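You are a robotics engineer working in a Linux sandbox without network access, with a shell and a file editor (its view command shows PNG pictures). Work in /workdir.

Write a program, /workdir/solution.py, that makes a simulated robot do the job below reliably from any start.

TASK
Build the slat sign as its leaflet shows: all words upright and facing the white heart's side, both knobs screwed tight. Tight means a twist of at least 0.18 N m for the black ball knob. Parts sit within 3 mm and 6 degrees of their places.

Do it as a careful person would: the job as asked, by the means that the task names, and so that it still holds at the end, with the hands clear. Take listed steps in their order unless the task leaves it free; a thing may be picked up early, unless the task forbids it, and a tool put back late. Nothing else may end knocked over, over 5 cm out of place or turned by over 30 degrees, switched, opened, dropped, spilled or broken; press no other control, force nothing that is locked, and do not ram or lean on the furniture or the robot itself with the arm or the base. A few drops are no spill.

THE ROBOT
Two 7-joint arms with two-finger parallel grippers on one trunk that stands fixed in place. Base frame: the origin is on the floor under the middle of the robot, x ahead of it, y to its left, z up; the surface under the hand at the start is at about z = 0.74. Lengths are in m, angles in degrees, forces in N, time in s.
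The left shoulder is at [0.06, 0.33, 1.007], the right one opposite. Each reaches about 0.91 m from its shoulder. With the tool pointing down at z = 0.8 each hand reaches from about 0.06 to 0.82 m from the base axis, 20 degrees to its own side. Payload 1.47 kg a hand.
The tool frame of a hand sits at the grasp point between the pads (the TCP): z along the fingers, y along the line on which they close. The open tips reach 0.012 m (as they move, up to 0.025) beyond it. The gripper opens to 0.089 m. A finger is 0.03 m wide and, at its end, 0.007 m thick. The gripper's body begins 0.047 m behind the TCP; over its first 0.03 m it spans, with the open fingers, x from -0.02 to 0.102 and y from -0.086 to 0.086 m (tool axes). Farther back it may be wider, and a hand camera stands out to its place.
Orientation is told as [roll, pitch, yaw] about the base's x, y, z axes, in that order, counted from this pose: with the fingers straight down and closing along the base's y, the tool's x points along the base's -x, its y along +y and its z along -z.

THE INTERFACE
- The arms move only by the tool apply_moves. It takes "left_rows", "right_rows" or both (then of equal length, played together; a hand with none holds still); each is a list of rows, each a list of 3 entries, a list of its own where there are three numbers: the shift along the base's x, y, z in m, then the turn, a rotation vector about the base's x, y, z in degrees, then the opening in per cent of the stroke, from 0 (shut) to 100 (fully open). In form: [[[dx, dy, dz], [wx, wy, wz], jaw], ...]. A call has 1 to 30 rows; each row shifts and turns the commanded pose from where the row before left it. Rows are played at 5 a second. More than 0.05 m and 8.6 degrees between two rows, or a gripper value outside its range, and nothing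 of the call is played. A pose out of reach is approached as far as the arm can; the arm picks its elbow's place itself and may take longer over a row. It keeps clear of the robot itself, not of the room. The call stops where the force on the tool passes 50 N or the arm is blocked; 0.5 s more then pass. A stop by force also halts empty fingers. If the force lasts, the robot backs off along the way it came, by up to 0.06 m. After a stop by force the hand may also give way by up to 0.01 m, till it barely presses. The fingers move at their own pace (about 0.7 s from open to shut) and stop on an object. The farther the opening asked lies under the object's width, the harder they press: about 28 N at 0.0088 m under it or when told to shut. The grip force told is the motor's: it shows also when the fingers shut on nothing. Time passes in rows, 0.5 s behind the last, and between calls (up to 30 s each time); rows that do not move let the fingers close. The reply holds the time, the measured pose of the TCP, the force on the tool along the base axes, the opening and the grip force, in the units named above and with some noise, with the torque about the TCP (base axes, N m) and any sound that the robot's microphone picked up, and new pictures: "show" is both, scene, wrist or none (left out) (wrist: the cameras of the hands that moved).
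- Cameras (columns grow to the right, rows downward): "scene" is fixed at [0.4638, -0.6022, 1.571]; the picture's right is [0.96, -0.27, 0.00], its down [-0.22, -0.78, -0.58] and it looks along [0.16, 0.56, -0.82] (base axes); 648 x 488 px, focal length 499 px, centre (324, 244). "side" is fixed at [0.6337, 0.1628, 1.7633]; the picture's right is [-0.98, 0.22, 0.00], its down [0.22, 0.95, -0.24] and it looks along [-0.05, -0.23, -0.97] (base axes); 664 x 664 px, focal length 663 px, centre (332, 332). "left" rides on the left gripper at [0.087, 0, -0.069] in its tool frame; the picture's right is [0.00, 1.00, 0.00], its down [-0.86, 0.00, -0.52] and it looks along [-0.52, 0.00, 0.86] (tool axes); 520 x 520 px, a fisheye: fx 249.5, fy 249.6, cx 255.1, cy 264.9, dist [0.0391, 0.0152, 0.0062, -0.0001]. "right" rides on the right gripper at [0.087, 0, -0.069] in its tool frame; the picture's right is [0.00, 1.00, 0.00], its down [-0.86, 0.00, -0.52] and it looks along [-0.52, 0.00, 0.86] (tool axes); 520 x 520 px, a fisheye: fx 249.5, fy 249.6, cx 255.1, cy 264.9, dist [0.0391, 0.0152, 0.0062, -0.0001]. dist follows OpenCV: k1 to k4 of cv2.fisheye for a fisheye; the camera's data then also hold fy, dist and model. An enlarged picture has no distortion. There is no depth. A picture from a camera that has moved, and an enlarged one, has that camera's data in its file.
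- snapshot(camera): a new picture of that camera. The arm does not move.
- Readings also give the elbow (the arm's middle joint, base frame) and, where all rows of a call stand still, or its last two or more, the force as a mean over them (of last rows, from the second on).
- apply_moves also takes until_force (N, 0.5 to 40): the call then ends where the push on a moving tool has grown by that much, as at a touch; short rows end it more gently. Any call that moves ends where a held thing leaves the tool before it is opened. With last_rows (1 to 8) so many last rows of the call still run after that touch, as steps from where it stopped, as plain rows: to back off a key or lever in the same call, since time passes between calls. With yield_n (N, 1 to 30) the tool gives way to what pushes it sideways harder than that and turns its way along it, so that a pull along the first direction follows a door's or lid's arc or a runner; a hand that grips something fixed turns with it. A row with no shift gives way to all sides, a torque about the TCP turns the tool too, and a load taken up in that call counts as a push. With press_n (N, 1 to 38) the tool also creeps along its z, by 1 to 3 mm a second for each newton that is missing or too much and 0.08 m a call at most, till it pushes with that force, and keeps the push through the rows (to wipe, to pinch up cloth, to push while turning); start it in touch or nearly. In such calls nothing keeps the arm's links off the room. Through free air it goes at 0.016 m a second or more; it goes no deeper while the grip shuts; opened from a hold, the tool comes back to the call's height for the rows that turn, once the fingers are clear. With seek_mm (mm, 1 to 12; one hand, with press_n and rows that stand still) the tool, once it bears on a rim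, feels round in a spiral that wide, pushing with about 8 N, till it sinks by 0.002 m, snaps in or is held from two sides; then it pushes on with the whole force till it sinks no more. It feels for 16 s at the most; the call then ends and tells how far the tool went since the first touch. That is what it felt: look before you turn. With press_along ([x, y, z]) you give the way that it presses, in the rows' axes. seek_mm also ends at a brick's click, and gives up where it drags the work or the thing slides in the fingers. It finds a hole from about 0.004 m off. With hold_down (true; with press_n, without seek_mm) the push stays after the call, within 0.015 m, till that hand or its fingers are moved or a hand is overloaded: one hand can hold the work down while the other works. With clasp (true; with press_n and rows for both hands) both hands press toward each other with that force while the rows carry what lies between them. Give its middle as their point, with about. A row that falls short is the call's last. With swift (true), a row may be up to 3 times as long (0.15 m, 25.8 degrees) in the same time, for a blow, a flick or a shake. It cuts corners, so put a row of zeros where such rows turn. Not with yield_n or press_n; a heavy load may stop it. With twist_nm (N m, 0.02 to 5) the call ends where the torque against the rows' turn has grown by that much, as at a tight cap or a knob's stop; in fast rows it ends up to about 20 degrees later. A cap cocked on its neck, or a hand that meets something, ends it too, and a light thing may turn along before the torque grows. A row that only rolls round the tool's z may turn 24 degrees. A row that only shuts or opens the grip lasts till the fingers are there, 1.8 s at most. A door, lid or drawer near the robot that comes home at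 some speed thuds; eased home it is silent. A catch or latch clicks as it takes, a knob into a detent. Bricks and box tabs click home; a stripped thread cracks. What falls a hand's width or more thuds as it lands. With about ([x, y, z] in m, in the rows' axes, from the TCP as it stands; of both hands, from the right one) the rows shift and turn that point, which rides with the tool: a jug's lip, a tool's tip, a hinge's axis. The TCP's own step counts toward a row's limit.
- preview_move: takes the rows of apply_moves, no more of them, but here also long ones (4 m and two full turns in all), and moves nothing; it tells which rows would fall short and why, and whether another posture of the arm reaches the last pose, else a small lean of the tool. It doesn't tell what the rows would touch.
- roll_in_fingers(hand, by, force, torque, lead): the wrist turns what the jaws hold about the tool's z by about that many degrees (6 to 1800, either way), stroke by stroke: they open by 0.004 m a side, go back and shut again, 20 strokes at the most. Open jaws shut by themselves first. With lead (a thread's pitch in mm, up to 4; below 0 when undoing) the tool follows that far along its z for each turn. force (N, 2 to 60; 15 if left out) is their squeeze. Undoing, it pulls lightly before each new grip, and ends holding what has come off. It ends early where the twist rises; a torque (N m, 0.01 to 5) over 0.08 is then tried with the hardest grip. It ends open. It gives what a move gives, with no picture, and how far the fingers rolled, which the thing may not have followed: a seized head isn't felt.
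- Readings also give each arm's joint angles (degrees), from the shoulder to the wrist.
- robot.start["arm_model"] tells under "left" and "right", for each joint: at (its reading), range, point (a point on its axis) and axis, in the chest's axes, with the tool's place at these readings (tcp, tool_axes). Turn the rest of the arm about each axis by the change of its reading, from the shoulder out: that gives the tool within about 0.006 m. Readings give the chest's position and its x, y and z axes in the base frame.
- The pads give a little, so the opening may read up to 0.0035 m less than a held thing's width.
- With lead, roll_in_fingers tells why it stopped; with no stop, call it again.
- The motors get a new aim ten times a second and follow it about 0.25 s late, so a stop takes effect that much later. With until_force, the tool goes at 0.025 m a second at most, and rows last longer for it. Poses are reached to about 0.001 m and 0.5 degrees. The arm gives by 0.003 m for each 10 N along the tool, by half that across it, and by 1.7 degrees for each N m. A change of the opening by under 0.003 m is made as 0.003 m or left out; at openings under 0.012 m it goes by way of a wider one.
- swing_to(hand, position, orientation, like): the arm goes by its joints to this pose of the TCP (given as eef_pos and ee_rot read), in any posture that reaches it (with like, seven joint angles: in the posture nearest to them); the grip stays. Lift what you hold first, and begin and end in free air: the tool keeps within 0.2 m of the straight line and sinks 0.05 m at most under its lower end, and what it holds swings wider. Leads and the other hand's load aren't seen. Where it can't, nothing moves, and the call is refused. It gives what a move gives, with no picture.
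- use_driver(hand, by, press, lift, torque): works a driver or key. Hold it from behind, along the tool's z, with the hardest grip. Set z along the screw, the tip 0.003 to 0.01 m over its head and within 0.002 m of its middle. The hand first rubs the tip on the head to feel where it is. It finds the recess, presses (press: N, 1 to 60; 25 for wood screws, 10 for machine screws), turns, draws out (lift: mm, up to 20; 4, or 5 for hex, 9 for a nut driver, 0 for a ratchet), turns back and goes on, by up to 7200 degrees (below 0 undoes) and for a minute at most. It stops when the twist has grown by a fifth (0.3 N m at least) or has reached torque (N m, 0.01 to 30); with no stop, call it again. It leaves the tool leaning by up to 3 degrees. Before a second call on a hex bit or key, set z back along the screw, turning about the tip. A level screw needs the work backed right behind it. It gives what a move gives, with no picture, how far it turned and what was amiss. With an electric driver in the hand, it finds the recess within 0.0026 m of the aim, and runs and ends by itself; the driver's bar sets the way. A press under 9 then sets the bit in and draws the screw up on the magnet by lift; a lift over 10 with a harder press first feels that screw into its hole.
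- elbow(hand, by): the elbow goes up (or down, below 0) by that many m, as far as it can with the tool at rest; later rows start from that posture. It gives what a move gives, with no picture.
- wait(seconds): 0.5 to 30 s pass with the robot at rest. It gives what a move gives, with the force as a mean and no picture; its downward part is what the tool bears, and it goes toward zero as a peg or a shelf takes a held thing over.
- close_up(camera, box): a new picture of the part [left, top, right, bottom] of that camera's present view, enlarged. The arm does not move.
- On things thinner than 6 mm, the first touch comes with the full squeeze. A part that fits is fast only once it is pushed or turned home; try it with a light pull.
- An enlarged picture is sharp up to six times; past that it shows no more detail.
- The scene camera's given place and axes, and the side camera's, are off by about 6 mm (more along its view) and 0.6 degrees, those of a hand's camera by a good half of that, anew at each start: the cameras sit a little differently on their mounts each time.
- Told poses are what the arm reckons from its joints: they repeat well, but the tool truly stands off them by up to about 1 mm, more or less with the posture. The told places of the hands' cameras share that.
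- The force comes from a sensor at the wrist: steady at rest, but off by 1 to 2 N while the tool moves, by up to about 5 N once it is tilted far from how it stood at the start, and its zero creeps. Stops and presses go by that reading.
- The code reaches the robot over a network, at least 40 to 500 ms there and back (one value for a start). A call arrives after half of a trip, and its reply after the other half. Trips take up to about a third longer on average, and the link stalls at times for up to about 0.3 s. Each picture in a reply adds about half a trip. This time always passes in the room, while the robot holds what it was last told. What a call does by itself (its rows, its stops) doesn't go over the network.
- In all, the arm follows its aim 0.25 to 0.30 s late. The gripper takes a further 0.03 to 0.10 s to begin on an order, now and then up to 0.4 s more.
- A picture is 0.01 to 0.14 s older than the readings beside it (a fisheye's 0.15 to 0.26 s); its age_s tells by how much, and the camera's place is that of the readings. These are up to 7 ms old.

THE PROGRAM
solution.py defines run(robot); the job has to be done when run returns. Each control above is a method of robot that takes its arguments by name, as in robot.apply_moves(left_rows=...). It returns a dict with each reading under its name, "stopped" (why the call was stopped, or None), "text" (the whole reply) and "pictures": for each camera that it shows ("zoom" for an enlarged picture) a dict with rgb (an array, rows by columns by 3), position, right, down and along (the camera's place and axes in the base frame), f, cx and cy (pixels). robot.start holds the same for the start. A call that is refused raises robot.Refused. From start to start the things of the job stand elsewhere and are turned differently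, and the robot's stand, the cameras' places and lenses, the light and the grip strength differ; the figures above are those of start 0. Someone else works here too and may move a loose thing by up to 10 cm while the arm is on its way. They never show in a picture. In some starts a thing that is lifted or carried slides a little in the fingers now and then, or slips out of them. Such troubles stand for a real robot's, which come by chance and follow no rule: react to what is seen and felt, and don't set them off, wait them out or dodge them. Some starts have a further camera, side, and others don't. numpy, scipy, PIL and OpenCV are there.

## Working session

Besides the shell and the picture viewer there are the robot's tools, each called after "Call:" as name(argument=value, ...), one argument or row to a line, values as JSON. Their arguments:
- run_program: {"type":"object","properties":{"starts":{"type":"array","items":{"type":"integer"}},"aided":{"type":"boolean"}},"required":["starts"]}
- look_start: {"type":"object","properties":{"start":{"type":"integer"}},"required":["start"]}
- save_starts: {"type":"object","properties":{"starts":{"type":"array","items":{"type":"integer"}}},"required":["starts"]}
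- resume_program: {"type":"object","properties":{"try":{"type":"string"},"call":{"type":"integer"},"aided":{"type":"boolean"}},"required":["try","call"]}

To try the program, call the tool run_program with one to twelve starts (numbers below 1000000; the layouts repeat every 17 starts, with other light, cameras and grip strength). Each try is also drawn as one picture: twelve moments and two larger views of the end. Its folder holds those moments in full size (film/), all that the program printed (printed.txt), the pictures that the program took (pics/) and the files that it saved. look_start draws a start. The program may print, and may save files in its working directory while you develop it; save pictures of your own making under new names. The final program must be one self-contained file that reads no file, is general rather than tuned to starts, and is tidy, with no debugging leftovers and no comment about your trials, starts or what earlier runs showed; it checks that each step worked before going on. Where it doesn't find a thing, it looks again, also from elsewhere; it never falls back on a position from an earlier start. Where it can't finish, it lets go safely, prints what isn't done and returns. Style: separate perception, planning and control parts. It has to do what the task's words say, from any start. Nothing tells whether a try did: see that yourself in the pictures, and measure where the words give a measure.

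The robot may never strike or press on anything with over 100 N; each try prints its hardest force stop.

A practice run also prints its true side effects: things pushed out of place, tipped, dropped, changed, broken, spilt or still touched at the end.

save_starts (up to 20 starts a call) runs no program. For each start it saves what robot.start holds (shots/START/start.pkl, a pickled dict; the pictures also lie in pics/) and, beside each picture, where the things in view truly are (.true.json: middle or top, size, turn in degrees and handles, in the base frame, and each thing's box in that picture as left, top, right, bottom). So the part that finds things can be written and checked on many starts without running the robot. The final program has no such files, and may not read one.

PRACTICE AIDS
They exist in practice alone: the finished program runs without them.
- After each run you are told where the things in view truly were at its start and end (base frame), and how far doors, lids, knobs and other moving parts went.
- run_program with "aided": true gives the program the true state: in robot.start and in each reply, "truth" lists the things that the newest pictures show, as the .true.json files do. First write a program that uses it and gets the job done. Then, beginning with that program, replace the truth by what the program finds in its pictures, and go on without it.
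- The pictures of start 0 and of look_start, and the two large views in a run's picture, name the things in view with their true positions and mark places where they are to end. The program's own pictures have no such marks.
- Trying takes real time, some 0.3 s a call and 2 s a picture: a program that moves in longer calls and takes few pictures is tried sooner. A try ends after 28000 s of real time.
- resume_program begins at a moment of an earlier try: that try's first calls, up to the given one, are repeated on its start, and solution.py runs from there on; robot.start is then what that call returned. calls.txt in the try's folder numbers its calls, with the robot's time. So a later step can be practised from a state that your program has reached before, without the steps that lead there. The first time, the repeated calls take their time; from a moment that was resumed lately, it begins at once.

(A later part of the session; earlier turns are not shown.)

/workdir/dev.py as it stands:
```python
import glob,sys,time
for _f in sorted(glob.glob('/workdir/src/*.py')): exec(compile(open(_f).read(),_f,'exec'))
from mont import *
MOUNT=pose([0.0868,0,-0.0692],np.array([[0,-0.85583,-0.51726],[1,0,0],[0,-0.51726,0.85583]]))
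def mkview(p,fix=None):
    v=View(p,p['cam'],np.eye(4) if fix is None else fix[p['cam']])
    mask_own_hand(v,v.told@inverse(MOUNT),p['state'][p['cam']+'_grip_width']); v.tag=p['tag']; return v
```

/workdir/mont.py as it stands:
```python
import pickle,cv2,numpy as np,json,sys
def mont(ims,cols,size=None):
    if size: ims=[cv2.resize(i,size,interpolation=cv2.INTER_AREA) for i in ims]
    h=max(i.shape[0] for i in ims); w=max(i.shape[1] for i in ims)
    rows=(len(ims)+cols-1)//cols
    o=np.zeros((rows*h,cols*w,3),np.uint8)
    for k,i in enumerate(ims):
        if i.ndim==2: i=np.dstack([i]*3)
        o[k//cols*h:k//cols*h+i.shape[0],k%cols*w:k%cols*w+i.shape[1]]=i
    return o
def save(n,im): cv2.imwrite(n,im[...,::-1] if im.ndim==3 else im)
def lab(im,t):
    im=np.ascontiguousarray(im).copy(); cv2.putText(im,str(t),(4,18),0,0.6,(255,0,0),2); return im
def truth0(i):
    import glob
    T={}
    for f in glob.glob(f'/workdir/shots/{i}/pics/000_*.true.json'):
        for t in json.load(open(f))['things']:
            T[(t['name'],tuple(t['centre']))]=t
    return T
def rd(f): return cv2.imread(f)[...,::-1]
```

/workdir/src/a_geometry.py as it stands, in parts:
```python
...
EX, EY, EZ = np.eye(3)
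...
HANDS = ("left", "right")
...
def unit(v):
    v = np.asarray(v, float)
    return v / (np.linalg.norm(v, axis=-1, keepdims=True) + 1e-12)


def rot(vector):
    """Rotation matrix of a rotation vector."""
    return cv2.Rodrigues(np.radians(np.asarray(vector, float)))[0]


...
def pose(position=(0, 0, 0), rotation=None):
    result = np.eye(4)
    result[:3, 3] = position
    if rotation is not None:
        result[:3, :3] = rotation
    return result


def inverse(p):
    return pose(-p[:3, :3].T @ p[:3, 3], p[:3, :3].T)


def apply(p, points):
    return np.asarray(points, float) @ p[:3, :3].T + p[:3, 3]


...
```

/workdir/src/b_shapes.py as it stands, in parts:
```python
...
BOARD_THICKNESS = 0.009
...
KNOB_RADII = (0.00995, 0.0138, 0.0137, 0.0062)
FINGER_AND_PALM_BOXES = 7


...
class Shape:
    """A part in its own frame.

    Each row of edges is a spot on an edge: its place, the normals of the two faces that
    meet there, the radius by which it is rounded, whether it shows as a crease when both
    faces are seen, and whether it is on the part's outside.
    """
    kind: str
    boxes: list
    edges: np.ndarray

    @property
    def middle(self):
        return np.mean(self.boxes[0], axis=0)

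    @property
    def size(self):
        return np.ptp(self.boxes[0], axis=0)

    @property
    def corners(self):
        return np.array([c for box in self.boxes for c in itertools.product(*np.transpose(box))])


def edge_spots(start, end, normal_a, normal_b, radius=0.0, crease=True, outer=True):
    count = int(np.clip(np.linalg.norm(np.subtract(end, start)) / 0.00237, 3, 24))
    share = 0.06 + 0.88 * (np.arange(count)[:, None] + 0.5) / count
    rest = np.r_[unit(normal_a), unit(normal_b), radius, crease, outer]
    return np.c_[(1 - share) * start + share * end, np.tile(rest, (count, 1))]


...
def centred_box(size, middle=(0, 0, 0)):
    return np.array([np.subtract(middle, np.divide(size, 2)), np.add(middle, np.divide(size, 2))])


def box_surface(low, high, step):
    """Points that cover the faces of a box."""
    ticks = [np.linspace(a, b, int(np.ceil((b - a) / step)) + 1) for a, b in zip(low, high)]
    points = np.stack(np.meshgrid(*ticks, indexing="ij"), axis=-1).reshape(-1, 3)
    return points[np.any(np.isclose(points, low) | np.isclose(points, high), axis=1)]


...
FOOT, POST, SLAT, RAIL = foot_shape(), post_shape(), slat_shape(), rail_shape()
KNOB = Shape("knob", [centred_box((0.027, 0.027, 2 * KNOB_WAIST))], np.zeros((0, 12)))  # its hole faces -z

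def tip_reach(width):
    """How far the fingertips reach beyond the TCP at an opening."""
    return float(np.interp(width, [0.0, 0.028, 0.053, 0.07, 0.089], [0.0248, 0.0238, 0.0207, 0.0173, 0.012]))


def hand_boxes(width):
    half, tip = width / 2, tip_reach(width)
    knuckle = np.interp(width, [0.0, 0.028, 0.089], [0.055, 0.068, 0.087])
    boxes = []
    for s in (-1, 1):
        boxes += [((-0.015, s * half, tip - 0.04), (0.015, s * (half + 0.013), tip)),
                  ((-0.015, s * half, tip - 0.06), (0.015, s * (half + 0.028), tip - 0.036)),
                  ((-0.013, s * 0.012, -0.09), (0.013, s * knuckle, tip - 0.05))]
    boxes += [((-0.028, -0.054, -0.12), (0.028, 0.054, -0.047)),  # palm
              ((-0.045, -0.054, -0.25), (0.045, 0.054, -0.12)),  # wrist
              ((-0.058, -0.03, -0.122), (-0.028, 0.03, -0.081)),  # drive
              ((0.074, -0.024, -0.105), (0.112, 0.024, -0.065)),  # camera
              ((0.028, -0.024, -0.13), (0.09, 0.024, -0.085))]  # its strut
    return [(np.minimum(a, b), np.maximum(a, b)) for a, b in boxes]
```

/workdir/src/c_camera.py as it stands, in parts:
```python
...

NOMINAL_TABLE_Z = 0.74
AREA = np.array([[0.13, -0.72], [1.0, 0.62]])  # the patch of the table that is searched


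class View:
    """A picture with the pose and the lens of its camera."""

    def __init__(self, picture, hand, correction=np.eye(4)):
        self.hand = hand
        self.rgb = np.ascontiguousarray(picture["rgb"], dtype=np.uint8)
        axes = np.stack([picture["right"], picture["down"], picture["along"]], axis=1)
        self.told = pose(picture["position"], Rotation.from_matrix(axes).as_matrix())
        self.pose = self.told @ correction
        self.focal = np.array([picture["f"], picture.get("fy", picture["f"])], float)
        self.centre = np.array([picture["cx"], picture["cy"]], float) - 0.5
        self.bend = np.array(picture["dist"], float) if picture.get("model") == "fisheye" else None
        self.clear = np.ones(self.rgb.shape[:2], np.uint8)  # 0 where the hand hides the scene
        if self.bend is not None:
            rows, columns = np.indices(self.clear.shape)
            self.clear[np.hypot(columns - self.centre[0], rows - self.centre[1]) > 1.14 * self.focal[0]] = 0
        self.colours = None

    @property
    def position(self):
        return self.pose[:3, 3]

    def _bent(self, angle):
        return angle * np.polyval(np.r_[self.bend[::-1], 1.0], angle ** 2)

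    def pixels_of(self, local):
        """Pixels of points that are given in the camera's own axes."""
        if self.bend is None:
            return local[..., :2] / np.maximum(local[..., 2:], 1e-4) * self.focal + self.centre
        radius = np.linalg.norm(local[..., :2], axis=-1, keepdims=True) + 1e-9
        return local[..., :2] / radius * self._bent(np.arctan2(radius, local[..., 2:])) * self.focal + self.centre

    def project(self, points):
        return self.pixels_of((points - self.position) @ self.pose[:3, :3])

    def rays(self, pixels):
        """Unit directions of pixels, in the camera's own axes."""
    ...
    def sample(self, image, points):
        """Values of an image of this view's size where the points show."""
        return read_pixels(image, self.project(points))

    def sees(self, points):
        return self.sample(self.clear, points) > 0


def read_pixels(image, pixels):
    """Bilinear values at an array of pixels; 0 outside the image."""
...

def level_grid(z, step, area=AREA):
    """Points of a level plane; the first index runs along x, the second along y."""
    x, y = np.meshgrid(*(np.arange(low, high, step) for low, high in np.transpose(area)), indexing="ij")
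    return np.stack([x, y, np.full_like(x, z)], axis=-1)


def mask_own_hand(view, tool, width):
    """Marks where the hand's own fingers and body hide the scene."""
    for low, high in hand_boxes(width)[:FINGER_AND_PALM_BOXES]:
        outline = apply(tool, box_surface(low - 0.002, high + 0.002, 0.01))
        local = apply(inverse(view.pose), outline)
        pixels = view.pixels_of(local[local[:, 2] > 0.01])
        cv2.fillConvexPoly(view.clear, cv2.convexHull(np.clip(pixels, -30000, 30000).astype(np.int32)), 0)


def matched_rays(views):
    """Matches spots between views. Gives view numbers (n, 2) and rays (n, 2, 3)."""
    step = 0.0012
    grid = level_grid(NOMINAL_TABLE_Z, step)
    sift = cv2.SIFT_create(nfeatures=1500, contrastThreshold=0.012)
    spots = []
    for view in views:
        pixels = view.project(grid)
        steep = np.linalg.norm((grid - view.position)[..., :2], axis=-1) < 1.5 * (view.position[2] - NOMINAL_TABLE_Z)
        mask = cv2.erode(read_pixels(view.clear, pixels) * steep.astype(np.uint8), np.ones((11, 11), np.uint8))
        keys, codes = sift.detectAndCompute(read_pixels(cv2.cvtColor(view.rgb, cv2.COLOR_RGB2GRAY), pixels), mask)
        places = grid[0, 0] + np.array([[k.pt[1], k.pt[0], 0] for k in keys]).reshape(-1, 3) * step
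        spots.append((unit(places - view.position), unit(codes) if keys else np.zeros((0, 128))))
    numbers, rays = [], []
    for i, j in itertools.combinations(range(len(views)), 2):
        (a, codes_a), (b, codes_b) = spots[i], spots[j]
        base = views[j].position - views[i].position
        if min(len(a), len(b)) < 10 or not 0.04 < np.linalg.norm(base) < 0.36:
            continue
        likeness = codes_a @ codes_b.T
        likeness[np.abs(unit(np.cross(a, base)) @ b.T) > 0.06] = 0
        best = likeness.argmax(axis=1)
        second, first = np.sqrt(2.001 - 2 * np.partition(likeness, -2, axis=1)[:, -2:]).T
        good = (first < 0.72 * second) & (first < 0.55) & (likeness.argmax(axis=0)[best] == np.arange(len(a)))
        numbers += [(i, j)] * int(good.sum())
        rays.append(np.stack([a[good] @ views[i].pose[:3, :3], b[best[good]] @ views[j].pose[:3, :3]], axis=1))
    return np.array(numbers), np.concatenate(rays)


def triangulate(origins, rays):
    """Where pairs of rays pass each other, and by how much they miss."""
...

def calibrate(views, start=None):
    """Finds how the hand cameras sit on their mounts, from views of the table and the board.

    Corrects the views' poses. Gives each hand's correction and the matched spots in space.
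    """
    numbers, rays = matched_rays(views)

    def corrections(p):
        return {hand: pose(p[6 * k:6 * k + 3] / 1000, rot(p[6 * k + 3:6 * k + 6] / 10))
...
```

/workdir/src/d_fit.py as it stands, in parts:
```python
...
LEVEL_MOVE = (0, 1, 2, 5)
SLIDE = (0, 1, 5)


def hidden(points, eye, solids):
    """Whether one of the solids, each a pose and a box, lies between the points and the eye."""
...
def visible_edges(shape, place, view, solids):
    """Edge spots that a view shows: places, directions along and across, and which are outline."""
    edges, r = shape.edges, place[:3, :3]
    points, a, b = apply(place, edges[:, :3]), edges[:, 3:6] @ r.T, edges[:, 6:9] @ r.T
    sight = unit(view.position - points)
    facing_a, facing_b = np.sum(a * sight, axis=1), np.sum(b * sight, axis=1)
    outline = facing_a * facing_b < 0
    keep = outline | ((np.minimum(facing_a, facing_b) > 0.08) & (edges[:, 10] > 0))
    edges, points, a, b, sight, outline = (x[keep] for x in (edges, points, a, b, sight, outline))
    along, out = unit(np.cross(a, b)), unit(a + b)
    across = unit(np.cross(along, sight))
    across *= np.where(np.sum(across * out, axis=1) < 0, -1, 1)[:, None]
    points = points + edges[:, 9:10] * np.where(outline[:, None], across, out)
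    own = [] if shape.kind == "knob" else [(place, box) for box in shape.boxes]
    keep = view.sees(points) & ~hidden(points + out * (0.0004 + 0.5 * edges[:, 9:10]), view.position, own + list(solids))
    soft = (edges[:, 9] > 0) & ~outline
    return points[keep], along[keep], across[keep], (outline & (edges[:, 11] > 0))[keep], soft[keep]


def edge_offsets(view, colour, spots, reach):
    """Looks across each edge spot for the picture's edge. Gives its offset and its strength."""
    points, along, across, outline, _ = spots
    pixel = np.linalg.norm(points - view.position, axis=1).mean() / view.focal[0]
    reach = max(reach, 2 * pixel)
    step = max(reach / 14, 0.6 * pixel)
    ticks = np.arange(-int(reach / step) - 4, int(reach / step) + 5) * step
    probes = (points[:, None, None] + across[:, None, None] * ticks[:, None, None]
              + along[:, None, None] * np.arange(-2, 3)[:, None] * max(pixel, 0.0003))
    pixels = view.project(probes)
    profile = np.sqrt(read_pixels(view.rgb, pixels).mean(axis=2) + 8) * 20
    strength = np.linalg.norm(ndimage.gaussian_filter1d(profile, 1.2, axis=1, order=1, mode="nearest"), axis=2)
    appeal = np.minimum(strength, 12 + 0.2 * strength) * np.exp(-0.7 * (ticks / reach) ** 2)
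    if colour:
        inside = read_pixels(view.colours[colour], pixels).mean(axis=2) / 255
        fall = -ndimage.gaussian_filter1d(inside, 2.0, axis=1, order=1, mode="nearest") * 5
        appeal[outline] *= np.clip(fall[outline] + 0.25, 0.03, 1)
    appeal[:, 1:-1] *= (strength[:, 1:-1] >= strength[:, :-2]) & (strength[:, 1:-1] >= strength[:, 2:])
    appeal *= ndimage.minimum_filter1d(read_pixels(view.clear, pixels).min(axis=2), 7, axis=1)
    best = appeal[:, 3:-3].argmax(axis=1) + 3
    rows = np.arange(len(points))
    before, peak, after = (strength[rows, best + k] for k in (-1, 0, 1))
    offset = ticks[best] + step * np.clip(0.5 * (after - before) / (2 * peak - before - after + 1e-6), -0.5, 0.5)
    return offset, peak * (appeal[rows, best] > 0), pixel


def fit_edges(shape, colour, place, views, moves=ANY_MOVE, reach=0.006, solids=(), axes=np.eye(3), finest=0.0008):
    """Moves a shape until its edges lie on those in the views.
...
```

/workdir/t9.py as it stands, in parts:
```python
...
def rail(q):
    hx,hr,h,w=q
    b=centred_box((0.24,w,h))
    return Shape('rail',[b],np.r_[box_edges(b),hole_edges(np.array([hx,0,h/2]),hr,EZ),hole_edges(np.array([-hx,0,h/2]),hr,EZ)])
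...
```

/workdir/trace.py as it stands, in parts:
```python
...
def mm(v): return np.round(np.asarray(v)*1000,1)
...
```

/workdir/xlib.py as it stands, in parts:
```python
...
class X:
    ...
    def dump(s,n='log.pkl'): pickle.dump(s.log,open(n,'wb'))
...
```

```bash
cd /workdir && cat > f.sh <<'E'
#!/bin/bash
sed -E 's/(left|right) joints allow a turn[^]]*\]//g; s/the force on the tool changed by as much as was asked.*/TOUCH/; s/grooved //g; s/black ball //g'
E
chmod +x f.sh; echo S12; grep -E "roll_|TRUTH.*knob|^entered|^sought" runs/009_start12/out.txt | ./f.sh | sed -E "s/\('post.*\('top rail[^)]*\)//" | cut -c1-300; echo S9; sed -n '/== slat white/,/== slat black/p' runs/009_start9/out.txt | ./f.sh | cut -c1-200 | head -12;  grep -E "roll_.*STOP|^entered|^sought" runs/009_start9/out.txt | ./f.sh | cut -c1-250; echo S0;  grep -E "^entered|^sought|^==|^depth|^down" runs/009_start0/out.txt | tr '\n' ' '; echo; sed -n '/== rail/,/== knob/p' runs/009_start0/out.txt | ./f.sh | cut -c1-400 | tail -22
```

```text
S12
entered [-0.1 -0.2 -8.3][-0.2 -0.   0.1]
entered [ 0.5  0.3 -8. ][ 0.2 -0.3 -0. ]
entered [ 0.   0.2 -8.3][-0.1  0.2  0.1]
entered [ 0.3 -0.  -7.9][0.3 0.1 0.2]
entered [-0.4 -0.1 -1.1][-0.  -0.1  0.2]
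sought [-2.1 -2.4 -3.5][-0.   0.4  1. ]
entered [1.3 0.7 8.8]
TRUTH [('sign foot', [0.421, 0.035, 0.771], -3.0, 0), , ('knob', [0.325, 0.039, 0.935], -92.0, 0)]
   #226 t356 roll_ r {'by': 360, 'lead': 1.0, 'torque': 0.25, 'force': 20} [324.6  37.8 940.9] [-0.4, -0.3, -138.4] F[-0.17, -0.12, -0.07] M[0.02, -0.02, -0.01] w41.2/0  fingers rolled: 360.0 strokes: 4
TRUTH [('sign foot', [0.42, 0.034, 0.771], -2.0, 0), , ('knob', [0.325, 0.038, 0.934], -89.0, 0)]
   #228 t419 roll_ r {'by': 1080, 'lead': 1.0, 'torque': 0.25, 'force': 20} [324.2  38.1 939.6] [-0.3, -0.8, 81.8] F[0.09, 0.05, -0.07] M[-0.04, 0.03, 0.0] w41.6/0  fingers rolled: 1040.0 strokes: 7
TRUTH [('sign foot', [0.42, 0.034, 0.771], -2.0, 0), , ('knob', [0.325, 0.038, 0.931], -43.0, 0)]
   #230 t486 roll_ r {'by': 1080, 'lead': 1.0, 'torque': 0.25, 'force': 20} [323.   37.2 940.6] [-0.2, 1.5, -120.6] F[0.06, -0.03, -0.35] M[-0.03, 0.04, 0.0] w41.6/0 STOP the twist at the wrist rose to the torque asked for fingers rolled: 778.0 strokes: 7 stopped: the twist at the wrist rose to the 
TRUTH [('sign foot', [0.42, 0.034, 0.771], -3.0, 0), , ('knob', [0.326, 0.039, 0.929], -115.0, 0)]
TRUTH [('sign foot', [0.42, 0.034, 0.771], -3.0, 0), , ('knob', [0.326, 0.039, 0.929], -115.0, 0)]
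entered [ 1.3  1.8 11.2]
sought [ 4.5 -1.5  6.8]
TRUTH [('sign foot', [0.421, 0.035, 0.771], -3.0, 0), , ('knob', [0.326, 0.039, 0.929], -115.0, 0), ('knob', [0.516, 0.029, 0.935], 174.0, 1)]
   #249 t557 roll_ r {'by': 360, 'lead': 1.0, 'torque': 0.25, 'force': 20} [517.   30.6 940.5] [-1.0, -1.5, -136.9] F[0.08, -0.03, -0.28] M[-0.01, 0.03, 0.01] w41.2/0  fingers rolled: 360.0 strokes: 4
TRUTH [('sign foot', [0.421, 0.034, 0.771], -3.0, 0), , ('knob', [0.326, 0.039, 0.929], -115.0, 0), ('knob', [0.516, 0.029, 0.934], 174.0, 0)]
   #251 t622 roll_ r {'by': 1080, 'lead': 1.0, 'torque': 0.25, 'force': 20} [515.5  30.7 940.2] [0.2, 1.0, 42.3] F[-0.07, 0.02, -0.14] M[-0.01, 0.02, 0.01] w41.6/0  fingers rolled: 1070.0 strokes: 8
TRUTH [('sign foot', [0.44, 0.088, 0.771], -39.0, 0), , ('knob', [0.514, 0.027, 0.931], 170.0, 0)]
   #253 t692 roll_ r {'by': 1080, 'lead': 1.0, 'torque': 0.25, 'force': 20} [514.1  29.3 941. ] [-0.3, -1.0, -129.8] F[-0.02, 0.01, -0.11] M[0.01, 0.04, 0.0] w41.6/0 STOP the twist at the wrist rose to the torque asked for fingers rolled: 737.0 strokes: 7 stopped: the twist at the wrist rose to the 
TRUTH [('sign foot', [0.44, 0.087, 0.771], -39.0, 0), , ('knob', [0.513, 0.027, 0.929], 130.0, 0)]
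TRUTH [('sign foot', [0.44, 0.087, 0.771], -39.0, 0), , ('knob', [0.513, 0.027, 0.929], 130.0, 0)]
S9
== slat white
   #139 t230 swing l  [ 334.5  274.6 1020.1] [0.0, 0.0, 134.0] F[0.7, 0.3, -0.2] M[-0.04, 0.1, -0.01] w24.8/0  
   #140 t232 apply l  [334.6 274.6 852.2] [0.0, -0.1, 134.0] F[0.75, 0.34, -0.24] M[-0.06, 0.04, -0.02] w30.0/0  
hover [-1.9 -1.4  0.4][0.  0.  1.1] 0.5964912280701754
   #142 t236 apply l {'until_force': 8} [332.3 275.  792.9] [-0.1, -0.1, 135.0] F[0.7, 1.0, 2.0] M[-0.03, 0.02, -0.01] w30.0/0  
   #143 t238 apply l  [332.9 274.9 791.9] [-0.1, -0.1, 135.0] F[0.44, 0.8, 0.68] M[-0.08, 0.06, -0.02] w0.0/22  
   #144 t240 apply l  [ 332.4  274.7 1020.3] [-0.1, -0.1, 135.0] F[0.4, 0.3, -0.3] M[-0.05, 0.06, -0.01] w0.0/21  
   #145 t245 swing l  [ 548.7   -8.1 1020. ] [0.2, 0.1, -72.2] F[0.5, 0.4, -0.2] M[-0.05, 0.08, -0.01] w0.0/21  
inhand change [-0.8 -1.   0.9][ 1.6 -2.2 -0.4] 0.76 held [ 9.   1.5 25.4] [ 0.27 -1.54]
foot [-0.1 -0.6  0.9][ 0.  0. -0.] 0.95
post 0 [-95.4   0.5  22.2] top [-94.9  -0.2 152.2] -1.2 0.89
post 1 [95.2 -0.2 20.5] top [ 95.4  -0.5 150.5] 179.8 0.93
entered [-0.5  0.1 -8. ][-0.1 -0.2 -0.1]
entered [-0.5  0.1 -7.5][-0.1  0.2  0.1]
entered [ 0.1 -0.1 -8.4][ 0.1  0.1 -0.1]
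entered [ 0.6 -0.1 -3. ][-0.1 -0.   0.3]
sought [  5.6   0.6 -21.2][-0.1 -8.9  0.2]
entered [-0.3  0.7  3.5][ 0.   0.5 -0. ]
sought [  2.3   1.4 -24.9][-0.3 -4.1  0.8]
entered [-0.1  1.  -5.2]
   #233 t543 roll_ r {'by': 1080, 'lead': 1.0, 'torque': 0.25, 'force': 20} [573.1 -90.1 943.9] [-0.8, -0.3, -133.9] F[0.32, 0.02, 0.24] M[0.01, 0.04, 0.0] w42.4/0 STOP the twist at the wrist rose to the torque asked for fingers rolled: 771.0 strokes
entered [0.8 0.6 3.7]
sought [ 0.4 -0.4  3.9]
   #258 t764 roll_ r {'by': 1080, 'lead': 1.0, 'torque': 0.25, 'force': 20} [515.8  91.4 947.6] [-0.7, 0.5, 109.4] F[0.1, -0.49, 0.29] M[0.08, 0.0, 0.0] w41.6/0 STOP the twist at the wrist rose to the torque asked for fingers rolled: 130.0 strokes: 3
S0
== post depth left [-0.2 -0.6 -1.7] depth left [ 1.1 -0.1 -1.8] depth left [ 2.1  0.3 -1.8] == post depth left [ 0.2  0.9 18.9] depth left [ 0.   1.  -1.4] depth left [ 1.3  1.9 -1.6] == slat brown entered [-0.   0.2 -8. ][ 0.   0.  -0.2] down [  0.2   0.2 -75.5][ 0.   0.  -0.2] == slat green entered [ 0.1  0.2 -7.4][ 0.1  0.1 -0. ] down [  0.1  -0.1 -75.4][ 0.1  0.1 -0. ] == slat white entered [-0.3 -0.  -8. ][ 0.  -0.  -0.1] down [ -0.7  -0.7 -65.5][ 0.   0.4 -0.1] == slat black entered [ 0.2  0.1 -8.1][-0.2  0.2  0.1] down [  0.1  -0.  -33.8][-0.3 -0.1  0.1] == rail entered [-0.3  0.3  0.8][-0.1  0.  -0. ] sought [ 2.3  0.4 -1.1][-0.1 -0.6  1. ] down [  1.5   1.1 -11.2][-0.5 -0.9 -0.1] == knob entered [ 1.5  0.8 13.8] == knob entered [-0.1  0.8 -1.6] sought [-0.8  1.8 -2.1] 
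   #194 t263 apply r  [ 389.4 -259.6  774.7] [-0.2, -0.2, -87.4] F[-0.17, -0.44, 0.75] M[-0.12, -0.02, -0.02] w34.1/28  
   #195 t266 apply r  [ 389.4 -260.4 1019.3] [-0.2, -0.2, -87.4] F[0.0, -0.7, -0.3] M[0.11, 0.0, -0.01] w34.1/28  
   #196 t268 swing r  [ 592.3  -65.1 1019. ] [-0.1, 0.0, -64.4] F[0.0, 0.1, -0.4] M[-0.01, -0.02, 0.0] w34.1/28  
inhand change [-0.3  0.4  0.2][0.3 0.  0. ] 0.96 held [-0.4  0.8 19.3] [ 0.06 -0.39]
foot [0. 0. 0.][0. 0. 0.] 0.0
post 0 [-98.8   0.6  21. ] top [-95.1   0.3 150.9] -0.1 0.0
post 1 [95.8  0.2 20.7] top [ 95.3   0.4 150.7] 179.9 0.0
   #202 t270 apply r  [590.9 -64.7 960.3] [-0.5, -0.4, -64.5] F[0.2, -0.1, 0.8] M[0.02, 0.03, 0.0] w34.1/28  
   #203 t272 apply r  [591.1 -64.7 952.5] [-0.6, -0.4, -64.5] F[0.13, -0.06, -0.38] M[0.02, 0.04, 0.0] w34.1/27  
   err [ 0.2  0.2 -0. ][ 0.1 -0.2  0.1]
   #205 t274 apply r {'until_force': 3} [591.2 -64.3 950.2] [-0.6, -0.2, -64.4] F[0.1, -0.4, 1.0] M[0.13, 0.09, 0.01] w34.1/28 STOP stopped in row 7 (right hand): TOUCH
entered [-0.3  0.3  0.8][-0.1  0.  -0. ]
   #206 t292 apply r {'press_n': 5, 'seek_mm': 3} [592.3 -66.4 948.3] [-0.6, -0.8, -63.4] F[-0.09, -0.17, 4.66] M[-0.27, -0.16, -0.04] w34.1/28   the right tool went since the first touch: [0.0012, -0.0016, -0.002]
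sought [ 2.3  0.4 -1.1][-0.1 -0.6  1. ]
inhand change [0.1 0.1 0.2][-0.4 -0.6  0. ] 0.96 held [-0.5  0.9 19.1] [ 0.07 -0.01]
   #209 t295 apply r {'until_force': 8} [592.8 -65.4 938. ] [-0.6, -0.5, -64.5] F[0.0, 0.0, 1.1] M[-0.1, -0.02, -0.01] w34.1/28 STOP stopped in row 7 (right hand): TOUCH
down [  1.5   1.1 -11.2][-0.5 -0.9 -0.1]
   #210 t296 apply r  [592.2 -65.7 937.4] [-0.3, -0.1, -64.5] F[-0.01, -0.07, 0.69] M[0.01, -0.01, -0.01] w55.1/0  
   #211 t298 apply r  [ 591.5  -66.3 1018.9] [-0.4, 0.2, -64.4] F[-0.01, -0.41, 0.56] M[0.1, 0.01, 0.0] w55.1/0  
foot [-3.1  0.7  0.3][ 0.   0.  -0.1] 0.92
TRUTH [('sign foot', [0.593, -0.067, 0.771], 116.0, 0), ('post', [0.634, -0.153, 0.848], 115.0, 0), ('post', [0.551, 0.02, 0.848], -65.0, 1), ('brown slat', [0.593, -0.067, 0.787], 116.0, 0), ('green slat', [0.593, -0.067, 0.819], 116.0, 0), ('white slat', [0.593, -0.067, 0.851], 116.0, 0), ('black slat', [0.593, -0.067, 0.883], 116.0, 0), ('top rail', [0.592, -0.064, 0.92], -65.0, 7)]
== knob
```

```bash
cd /workdir
cat >> dev.py <<'E'
def loadviews(d):
    V=[]
    with open(f'/workdir/runs/{d}/views.pkl','rb') as f:
        while True:
            try: p=pickle.load(f)
            except EOFError: break
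            p['rgb']=cv2.imdecode(p.pop('jpg'),1); v=View(p,p['cam'],p['fix']); v.n=p['n']; v.width=p['width']; v.tool=v.told@inverse(MOUNT); v.truth=p['truth']; v.p=p; V.append(v)
    return V
np.set_printoptions(suppress=True,linewidth=200,legacy='1.25')
E
cat > t11.py <<'E'
from dev import *
cal=pickle.load(open('cal.pkl','rb')); S={}
SH={'sign foot':(FOOT,-0.022),'grooved post':(POST,-0.077),'top rail':(RAIL,0),'black ball knob':(KNOB,0)}
for d in cal:
    L=pickle.load(open(d+'/log.pkl','rb')); T=list(truth0(int(d.split('start')[1])%17).values())
    parts=[]
    for t in T:
        if 'board' in t['name']: B=t
        if t.get('tilt') or not(t['name'] in SH or t['name'].endswith(' slat')): continue
        s,dz=SH.get(t['name'],(SLAT,0)); parts.append((t['name'],s,pose(np.add(t['centre'],[0,0,dz]),rot(EZ*t['yaw']))))
    sol=[(P,b) for n,s,P in parts for b in s.boxes]
    for h in HANDS:
        V=[mkview(p,cal[d][0]) for p in L if p['tag']!='finger' and p['cam']==h]; acc={}
        for v in V:
            g=apply(pose(B['centre'],rot(EZ*B['yaw'])),(np.random.rand(300,3)-.5)*[0.66,0.32,0])
            tb=np.r_[apply(pose(B['centre'],rot(EZ*B['yaw'])),(np.random.rand(60,3)-.5)*[0.1,0.3,0]+[0.42,0,-0.009])]
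            items=[('board',g),('table',tb)]
            for n,s,P in parts:
                lo,hi=s.boxes[0]
                if s is KNOB: items.append((n,P[:3,3]+(np.random.rand(20,3)-.5)*0.012+unit(v.position-P[:3,3])*0.035)); continue
                for ax in range(3):
                    for sg in (-1,1):
                        if sg*P[:3,ax]@unit(v.position-apply(P,s.middle))<0.25: continue
                        q=lo+(hi-lo)*(0.3+0.4*np.random.rand(10,3)); q[:,ax]=(hi[ax]+2e-4) if sg>0 else lo[ax]-2e-4
                        if s is SLAT and ax==1 and sg<0: continue
                        items.append((n+(' top' if ax==2 else ' side'),apply(P,q)))
            for n,q in items:
                ok=v.sees(q)&~hidden(q,v.position,sol)&(np.linalg.norm((q-v.position)[:,:2],axis=1)<0.35)
                if ok.sum()>4: acc.setdefault(n,[]).append(np.r_[np.median(v.sample(v.rgb,q[ok]),0),v.bend is None])
        b=np.median(np.array(acc['board'])[:,:3],0); print(d[-2:],h[0],b,np.percentile(np.array(acc['board'])[:,1],[0,100]),end=' | ')
        for n,a in acc.items(): a=np.array(a); a[:,:3]*=np.array([108,126,155])/b; S.setdefault(n,[]).append(a)
print()
for n in sorted(S):
    a=np.concatenate(S[n]); z=a[:,3]>0; a=a[:,:3]+4; q=[3,20,50,80,97]
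    print(f'{n:20}',len(a),'u',np.percentile(np.log(a[:,0]/a[:,1]),q).round(2),'v',np.percentile(np.log(a[:,2]/a[:,1]),q).round(2),'g',np.percentile(a[:,1]-4,q).round(), np.median(a[z,1]-4).round())
V=loadviews('009_start9'); save('v/a.png',mont([v.rgb for v in V if 139<=v.n<=142]+[V[k].rgb for k in (0,4)],3))
E
python3 t11.py
```

```text
37 l [112.75 128.25 151.5 ] [113. 139.] | 37 r [134. 150. 177.] [113. 176.] | 38 l [131.5  155.75 192.25] [119.  176.5] | 38 r [103.75 132.5  171.5 ] [117.  154.5] | 39 l [109.5 124.  144. ] [110.  141.5] | 39 r [108.5 127.  149. ] [114. 142.] | 40 l [139.75 160.25 189.5 ] [144. 175.] | 40 r [113.5  137.25 167.5 ] [111.5 150. ] | 41 l [106.5 122.5 143.5] [103.5 137. ] | 41 r [101. 125. 157.] [112.5 137. ] | 42 l [100.5 116.5 144. ] [106. 140.] | 42 r [102.25 115.25 137.25] [ 96. 137.] | 43 l [122.5  144.75 172.25] [129. 159.] | 43 r [117.  139.  164.5] [103. 149.] | 45 l [ 91.  108.  132.5] [ 84.  121.5] | 45 r [ 89.25 107.5  135.  ] [ 81.5 141. ] | 47 l [129.  158.5 190. ] [139. 181.] | 47 r [125.75 147.   173.  ] [122. 161.] | 48 l [123.  143.5 169.5] [115. 155.] | 48 r [107.5 127.  156.5] [ 99.5 159. ] | 49 l [121.5  144.   167.75] [125. 167.] | 49 r [108.   132.   160.75] [112. 150.] | 50 l [ 95.5  117.5  145.25] [ 96.5 148. ] | 50 r [100.  120.5 145. ] [107. 140.] | 
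black ball knob      296 u [-0.04 -0.02 -0.01  0.    0.03] v [0.04 0.07 0.09 0.11 0.14] g [25. 29. 32. 39. 44.] 32.0
black slat side      183 u [-0.27 -0.15 -0.06  0.01  0.12] v [-0.12  0.08  0.15  0.23  0.34] g [ 10.  15.  23.  40. 105.] 24.0
black slat top       159 u [-0.09 -0.04 -0.02 -0.    0.03] v [0.   0.09 0.1  0.12 0.17] g [36. 41. 46. 50. 62.] 47.0
board                464 u [-0.17 -0.16 -0.15 -0.14 -0.14] v [0.19 0.2  0.2  0.21 0.22] g [105. 118. 126. 133. 144.] 126.0
brown slat side      213 u [-0.09  0.17  0.3   0.36  0.4 ] v [-0.33 -0.28 -0.19 -0.01  0.16] g [ 23.  32.  41.  55. 106.] 44.0
brown slat top       174 u [0.22 0.26 0.28 0.3  0.32] v [-0.34 -0.3  -0.26 -0.23 -0.16] g [ 92. 102. 110. 117. 124.] 108.0
green slat side      155 u [-0.24 -0.2  -0.16 -0.09  0.04] v [-0.3  -0.23 -0.19 -0.12  0.06] g [ 53.  65.  84. 109. 135.] 80.0
green slat top       130 u [-0.12 -0.12 -0.11 -0.1  -0.06] v [-0.2  -0.18 -0.16 -0.15 -0.13] g [151. 160. 169. 181. 192.] 168.0
grooved post side    337 u [-0.01  0.01  0.02  0.04  0.07] v [-0.08 -0.04 -0.01  0.01  0.02] g [ 55. 107. 147. 177. 201.] 148.0
grooved post top     192 u [-0.02  0.01  0.01  0.02  0.03] v [-0.02 -0.01 -0.    0.01  0.03] g [157. 183. 199. 212. 232.] 194.0
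sign foot side       254 u [-0.04  0.22  0.29  0.34  0.38] v [-0.3  -0.22 -0.14 -0.04  0.18] g [21. 27. 38. 51. 81.] 40.0
sign foot top        163 u [0.28 0.29 0.3  0.32 0.33] v [-0.36 -0.32 -0.3  -0.27 -0.24] g [ 90.  98. 105. 110. 118.] 107.0
table                123 u [0.1  0.11 0.12 0.13 0.14] v [-0.2  -0.18 -0.17 -0.16 -0.15] g [141. 155. 168. 176. 196.] 157.0
top rail side        217 u [-0.08  0.09  0.23  0.32  0.37] v [-0.3  -0.19 -0.07  0.06  0.18] g [21. 29. 38. 60. 88.] 38.0
top rail top         160 u [0.3  0.31 0.32 0.34 0.38] v [-0.39 -0.36 -0.33 -0.3  -0.28] g [ 71.  84.  92.  99. 110.] 93.0
white slat side      177 u [-0.07 -0.02  0.    0.03  0.07] v [-0.08 -0.03  0.02  0.05  0.11] g [ 86. 108. 125. 147. 189.] 128.0
white slat top       155 u [-0.02 -0.    0.01  0.02  0.05] v [-0.01 -0.    0.01  0.03  0.04] g [200. 205. 224. 245. 264.] 222.0
```

View /workdir/v/a.png

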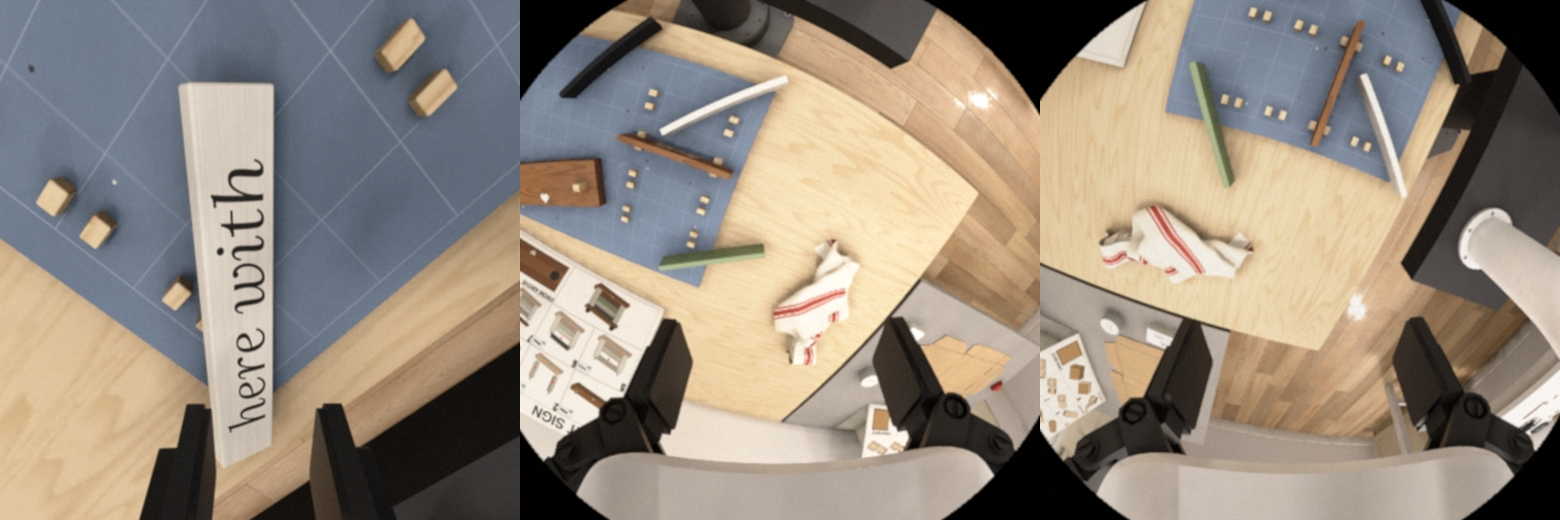

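```bash
cd /workdir
python3 - <<'E'
s=open('src/c_camera.py').read()
a=s.index('NOMINAL_TABLE_Z = '); b=s.index('    @property\n    def position')
s=s[:a]+'''NOMINAL_TABLE_Z = 0.74
AREA = np.array([[0.1, -0.72], [0.95, 0.6]])  # the patch of the table that is searched
CAMERA_MOUNT = pose((0.0868, 0, -0.0692), [[0, -0.85583, -0.51726], [1, 0, 0], [0, -0.51726, 0.85583]])
BOARD_RGB = np.array([108.0, 126.0, 155.0])  # pictures are balanced so that the board has this colour


@dataclass
class Calibration:
    """How a hand's camera sits off its told pose, and the gains that balance its colours."""
    offset: np.ndarray = field(default_factory=pose)
    gains: np.ndarray = field(default_factory=lambda: np.ones(3))


def ramp(x, zero, one):
    return np.clip((x - zero) / (one - zero), 0, 1)


class View:
    """A picture from a hand's camera, with that camera's pose and lens."""

    def __init__(self, picture, opening, calibration):
        self.rgb = np.ascontiguousarray(picture["rgb"], dtype=np.uint8)
        axes = np.stack([picture["right"], picture["down"], picture["along"]], axis=1)
        self.told = pose(picture["position"], Rotation.from_matrix(axes).as_matrix())
        self.tool = self.told @ inverse(CAMERA_MOUNT)
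        self.opening = opening
        self.focal = np.array([picture["f"], picture.get("fy", picture["f"])], float)
        self.centre = np.array([picture["cx"], picture["cy"]], float) - 0.5
        self.bend = np.array(picture["dist"], float) if picture.get("model") == "fisheye" else None
        self.calibrate(calibration)

    def calibrate(self, calibration):
        self.pose = self.told @ calibration.offset
        self.gains = calibration.gains
        self._colours = None
        self.clear = np.ones(self.rgb.shape[:2], np.uint8)  # 0 where the scene doesn't show
        if self.bend is not None:
            rows, columns = np.indices(self.clear.shape)
            self.clear[np.hypot(columns - self.centre[0], rows - self.centre[1]) > 1.14 * self.focal[0]] = 0
        for low, high in finger_boxes(self.opening) + [PALM]:
            local = apply(inverse(self.pose) @ self.tool, box_surface(low - 0.0005, high + 0.0005, 0.01))
            pixels = np.clip(self.pixels_of(local[local[:, 2] > 0.01]), -30000, 30000)
            cv2.fillConvexPoly(self.clear, cv2.convexHull(pixels.astype(np.int32)), 0)

    def colour(self, name):
        """A map, 0 to 255, of how well each pixel fits a colour."""
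        if self._colours is None:
            smooth = cv2.GaussianBlur(self.rgb.astype(np.float32), (0, 0), 1.0 if self.bend is None else 0.5)
            red, green, blue = cv2.split(smooth * self.gains.astype(np.float32) + 4)
            u, v = np.log(red / green), np.log(blue / green)
            glare = ramp(smooth.min(axis=2), 240, 250)
            maps = {"brown": ramp(u, 0.15, 0.23) * ramp(v, 0.05, -0.05) * ramp(green, 165, 140),
                    "green": ramp(u, -0.01, -0.07) * ramp(v, -0.02, -0.09) * (1 - glare),
                    "white": np.maximum(glare, ramp(np.hypot(u - 0.01, v), 0.13, 0.07) * ramp(green, 60, 85)),
                    "black": ramp(blue, 85, 68) * ramp(u - v, 0.22, 0.08),
                    "blue": ramp(v - u, 0.16, 0.26) * ramp(blue, 60, 85)}
            self._colours = {key: (share * 255).astype(np.uint8) for key, share in maps.items()}
        return self._colours[name]

'''+s[b:s.index('def mask_own_hand')]+'''def matched_rays(views):
    """Matches spots on the table between views. Gives view numbers (n, 2) and rays (n, 2, 3)."""
    step = 0.0012
    grid = level_grid(NOMINAL_TABLE_Z, step)
    sift = cv2.SIFT_create(nfeatures=1500, contrastThreshold=0.012)
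    spots = []
    for view in views:
        pixels = view.project(grid)
        steep = np.linalg.norm((grid - view.position)[..., :2], axis=-1) < 1.5 * (view.position[2] - NOMINAL_TABLE_Z)
        mask = cv2.erode(read_pixels(view.clear, pixels) * steep.astype(np.uint8), np.ones((13, 13), np.uint8))
        keys, codes = sift.detectAndCompute(read_pixels(cv2.cvtColor(view.rgb, cv2.COLOR_RGB2GRAY), pixels), mask)
        places = grid[0, 0] + np.array([[k.pt[1], k.pt[0], 0] for k in keys]).reshape(-1, 3) * step
        spots.append((unit(places - view.position), unit(codes) if keys else np.zeros((0, 128))))
'''+s[s.index('    numbers, rays = [], []'):s.index('def calibrate(')].replace('def level_grid(z, step, area=AREA)','def level_grid(z, step)')+'''def find_fingers(views):
    """Where the point between the open fingers is in the camera's axes, from close-ups of them."""
    rows = []
    for side in (-1, 1):
        inner, outer = (side * (views[0].opening / 2 + depth) for depth in (0.0003, 0.0073))
        rows += [edge_spots([-0.0145, inner, -0.022], [-0.0145, inner, 0.008], -EX, -side * EY),
                 edge_spots([-0.011, inner, 0.0115], [0.011, inner, 0.0115], EZ, -side * EY),
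                 edge_spots([0.015, outer, -0.006], [0.015, outer, 0.009], EX, side * EY)]
    fingers = Shape("fingers", [centred_box((0, views[0].opening, 0))], np.concatenate(rows))
    for view in views:
        view.clear[:] = 1
    found, _ = fit_edges(fingers, "black", views[0].tool, views, SHIFT, reach=0.008)
    return apply(inverse(views[0].pose), found[:3, 3])


def calibrate(views, finger_views):
    """Calibrates a hand's camera from its views of the table and of its own fingers.

    Gives the calibration, the table's height and the matched spots in space.
    """
    fingers = find_fingers(finger_views)

    def offset(p):
        """The unknowns are three turns, two shifts of the fingers and the table's height, in 0.1 degrees and mm."""
        turn = rot(p[:3] / 10)
        return pose(apply(inverse(CAMERA_MOUNT), (p[3] / 1000, p[4] / 1000, 0)) - turn @ fingers, turn)

    def sight_lines(p):
        poses = (np.array([view.told for view in views]) @ offset(p))[numbers]
        return poses[..., :3, 3], np.einsum("nkij,nkj->nki", poses[..., :3, :3], rays)

    def heights(p):
        return NOMINAL_TABLE_Z + p[5] / 1000 + BOARD_THICKNESS * on_board

    def gaps_on_ground(p, chosen):
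        origins, lines = (part[chosen] for part in sight_lines(p))
        hits = origins + lines * ((heights(p)[chosen, None] - origins[..., 2]) / lines[..., 2])[..., None]
        return np.r_[(hits[:, 0, :2] - hits[:, 1, :2]).ravel() * 1000, p * (0.1, 0.1, 0.1, 1.0, 1.0, 0.01)]

    unknowns = np.zeros(6)
    for view in views:
        view.calibrate(Calibration(offset(unknowns)))
    numbers, rays = matched_rays(views)
    paint = np.zeros((len(rays), 3))
    for k, view in enumerate(views):
        own = numbers[:, 0] == k
        paint[own] = read_pixels(cv2.medianBlur(view.rgb, 9), view.pixels_of(rays[own, 0]))
    on_board = (paint[:, 2] > 1.15 * paint[:, 0]) & (paint[:, 2] > 90)
    for reach in (0.02, 0.012, 0.006, 0.004):
        points, miss = triangulate(*sight_lines(unknowns))
        chosen = (np.abs(miss) < reach / 3) & (np.abs(points[:, 2] - heights(unknowns)) < reach)
        unknowns = least_squares(gaps_on_ground, unknowns, args=(chosen,), loss="cauchy", f_scale=0.6).x
    print("calibration", np.round(unknowns, 1), chosen.sum(), len(chosen), np.median(np.abs(gaps_on_ground(unknowns, chosen))).round(2))  #DEV
    calibration = Calibration(offset(unknowns), BOARD_RGB / np.median(paint[on_board], axis=0))
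    for view in views:
        view.calibrate(calibration)
    points, miss = triangulate(*sight_lines(unknowns))
    return calibration, NOMINAL_TABLE_Z + unknowns[5] / 1000, points[np.abs(miss) < 0.0015]


'''
s=s.replace('def level_grid(z, step, area=AREA)','def level_grid(z, step)').replace('np.transpose(area)','AREA.T')
open('src/c_camera.py','w').write(s)
s=open('src/b_shapes.py').read()
s=s.replace('FINGER_AND_PALM_BOXES = 7\n','')
s=s[:s.index('def hand_boxes')]+'''def finger_boxes(opening):
    half, tip = opening / 2, tip_reach(opening)
    knuckle = np.interp(opening, [0.0, 0.028, 0.089], [0.055, 0.068, 0.087])
    boxes = [((-0.015, half, tip - 0.015), (0.015, half + 0.009, tip)),
             ((-0.015, half, tip - 0.04), (0.015, half + 0.013, tip - 0.015)),
             ((-0.015, half, tip - 0.06), (0.015, half + 0.028, tip - 0.036)),
             ((-0.013, 0.012, -0.09), (0.013, knuckle, tip - 0.05))]
    return [np.sort(np.multiply(box, (1, side, 1)), axis=0) for box in boxes for side in (-1, 1)]


PALM = np.array([(-0.028, -0.054, -0.12), (0.028, 0.054, -0.047)])


'''
s=s.replace('def tip_reach(width)','def tip_reach(opening)').replace('np.interp(width, [0.0, 0.028, 0.053','np.interp(opening, [0.0, 0.028, 0.053')
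open('src/b_shapes.py','w').write(s)
s=open('src/d_fit.py').read()
s=s.replace('SLIDE = (0, 1, 5)\n','SLIDE = (0, 1, 5)\nSHIFT = (0, 1, 2)\n').replace('view.colours[colour]','view.colour(colour)').replace('[] if shape.kind == "knob" else ','')
open('src/d_fit.py','w').write(s)
s=open('dev.py').read()
a=s.index('def mkview'); b=s.index('def loadviews')
s=s[:a]+'''def mkview(p,cal=None):
    v=View(p,p['state'][p['cam']+'_grip_width'],Calibration() if cal is None else Calibration(*cal[p['cam']][:2])); v.tag=p['tag']; return v
def draw(v,shape,place,solids=(),sc=1,im=None):
    im=cv2.resize((255*(v.rgb/255)**0.7).astype(np.uint8),None,fx=sc,fy=sc) if im is None else im; sp=visible_edges(shape,place,v,solids)
    for u,o in zip(v.project(sp[0]),sp[3]): cv2.circle(im,tuple(np.round(((u+.5)*sc-.5)*8).astype(int)),8,(255,0,0) if o else (0,255,0),-1,cv2.LINE_AA,3)
    return im
'''+s[b:]
open('dev.py','w').write(s)
E
cat > t12.py <<'E'
from dev import *
out={}
for d in sorted(glob.glob('runs/008*')):
    L=pickle.load(open(d+'/log.pkl','rb')); out[d]={}; t=time.time()
    for h in HANDS:
        c,z,pts=calibrate([mkview(p) for p in L if p['tag']=='survey' and p['cam']==h],[mkview(p) for p in L if p['tag']=='finger' and p['cam']==h][:2])
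        out[d][h]=(c.offset,c.gains,z,pts)
    print(d,round(time.time()-t,1))
pickle.dump(out,open('cal.pkl','wb'))
ims=[]
for d in out:
    im=np.zeros((300,450,3),np.uint8)
    for h in HANDS:
        for p in out[d][h][3]:
            if 0.765<p[2]<1.05: cv2.circle(im,(int((0.6-p[1])/0.003),int((1.0-p[0])/0.003)),1,cv2.applyColorMap(np.uint8([[min(255,(p[2]-0.76)*1000)]]),cv2.COLORMAP_JET)[0,0][::-1].tolist(),-1)
    ims.append(lab(im,d[-2:]))
save('v/a.png',mont(ims,4))
E
python3 t12.py
```

```text
calibration [ 1.6 -1.5 -1.4 -0.2  0.5 -0.1] 882 3725 0.38
calibration [-0.1 -1.6  1.   0.1  0.4  0.4] 927 3051 0.4
runs/008_start37 7.6
calibration [-1.  -2.1  0.6 -0.3  0.2 -0.2] 253 2143 0.52
calibration [-0.3 -2.4  1.3 -1.   0.1 -0.4] 217 1993 0.58
runs/008_start38 7.9
calibration [-2.1 -0.  -0.5 -0.5  0.4 -0.5] 580 2645 0.49
calibration [ 5.9  2.5 -1.3 -1.   0.   0.2] 220 2106 0.46
runs/008_start39 6.5
calibration [-3.3 -1.  -4.1  0.2  0.8 -0.3] 509 3115 0.45
calibration [ 2.  -1.8 -4.1  0.1  0.8  0.2] 1073 3291 0.37
runs/008_start40 8.1
calibration [ 0.   3.3  3.6  1.   0.1 -0.2] 698 3240 0.46
calibration [-0.8 -1.4  0.5 -0.5  0.6  0.2] 298 2020 0.44
runs/008_start41 8.1
calibration [-2.9 -1.5  2.2  0.4  0.7  3. ] 297 1990 0.54
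calibration [ 0.7 -4.4  0.7 -1.1  0.9  0.2] 160 2490 0.43
runs/008_start42 7.7
calibration [ 1.7 -0.7 -2.8  0.1  0.5 -0.3] 1173 3877 0.38
calibration [-1.1 -2.   1.8 -3.1  0.4 -1.3] 812 2962 0.44
runs/008_start43 8.3
calibration [-0.3  1.9  0.3 -0.4  0.1 -0.8] 763 3512 0.4
calibration [-3.6 -0.4 -0.9 -0.5  0.5  0.1] 1144 2857 0.38
runs/008_start45 7.5
calibration [ 0.1 -0.2  0.   1.1  0.2  0.7] 235 2647 0.56
calibration [ 0.6 -1.7 -1.8 -0.6  0.7  0.1] 617 2519 0.41
runs/008_start47 7.3
calibration [ 3.1 -0.2  1.1 -0.3  0.3 -0.3] 350 3014 0.5
calibration [ 0.1 -1.   1.2 -0.   0.3 -0.1] 910 2770 0.51
runs/008_start48 9.0
calibration [ 2.6  2.2  2.9  0.3  0.1 -0.5] 1190 3034 0.36
calibration [ 0.7  0.5  1.8 -0.3  0.3 -0.2] 648 3044 0.39
runs/008_start49 6.9
calibration [ 2.6 -1.1 -4.1  0.2  0.1 -0.2] 648 2768 0.4
calibration [ 2.  -0.3 -1.5 -0.8  0.4  0.4] 412 3161 0.44
runs/008_start50 7.1
```

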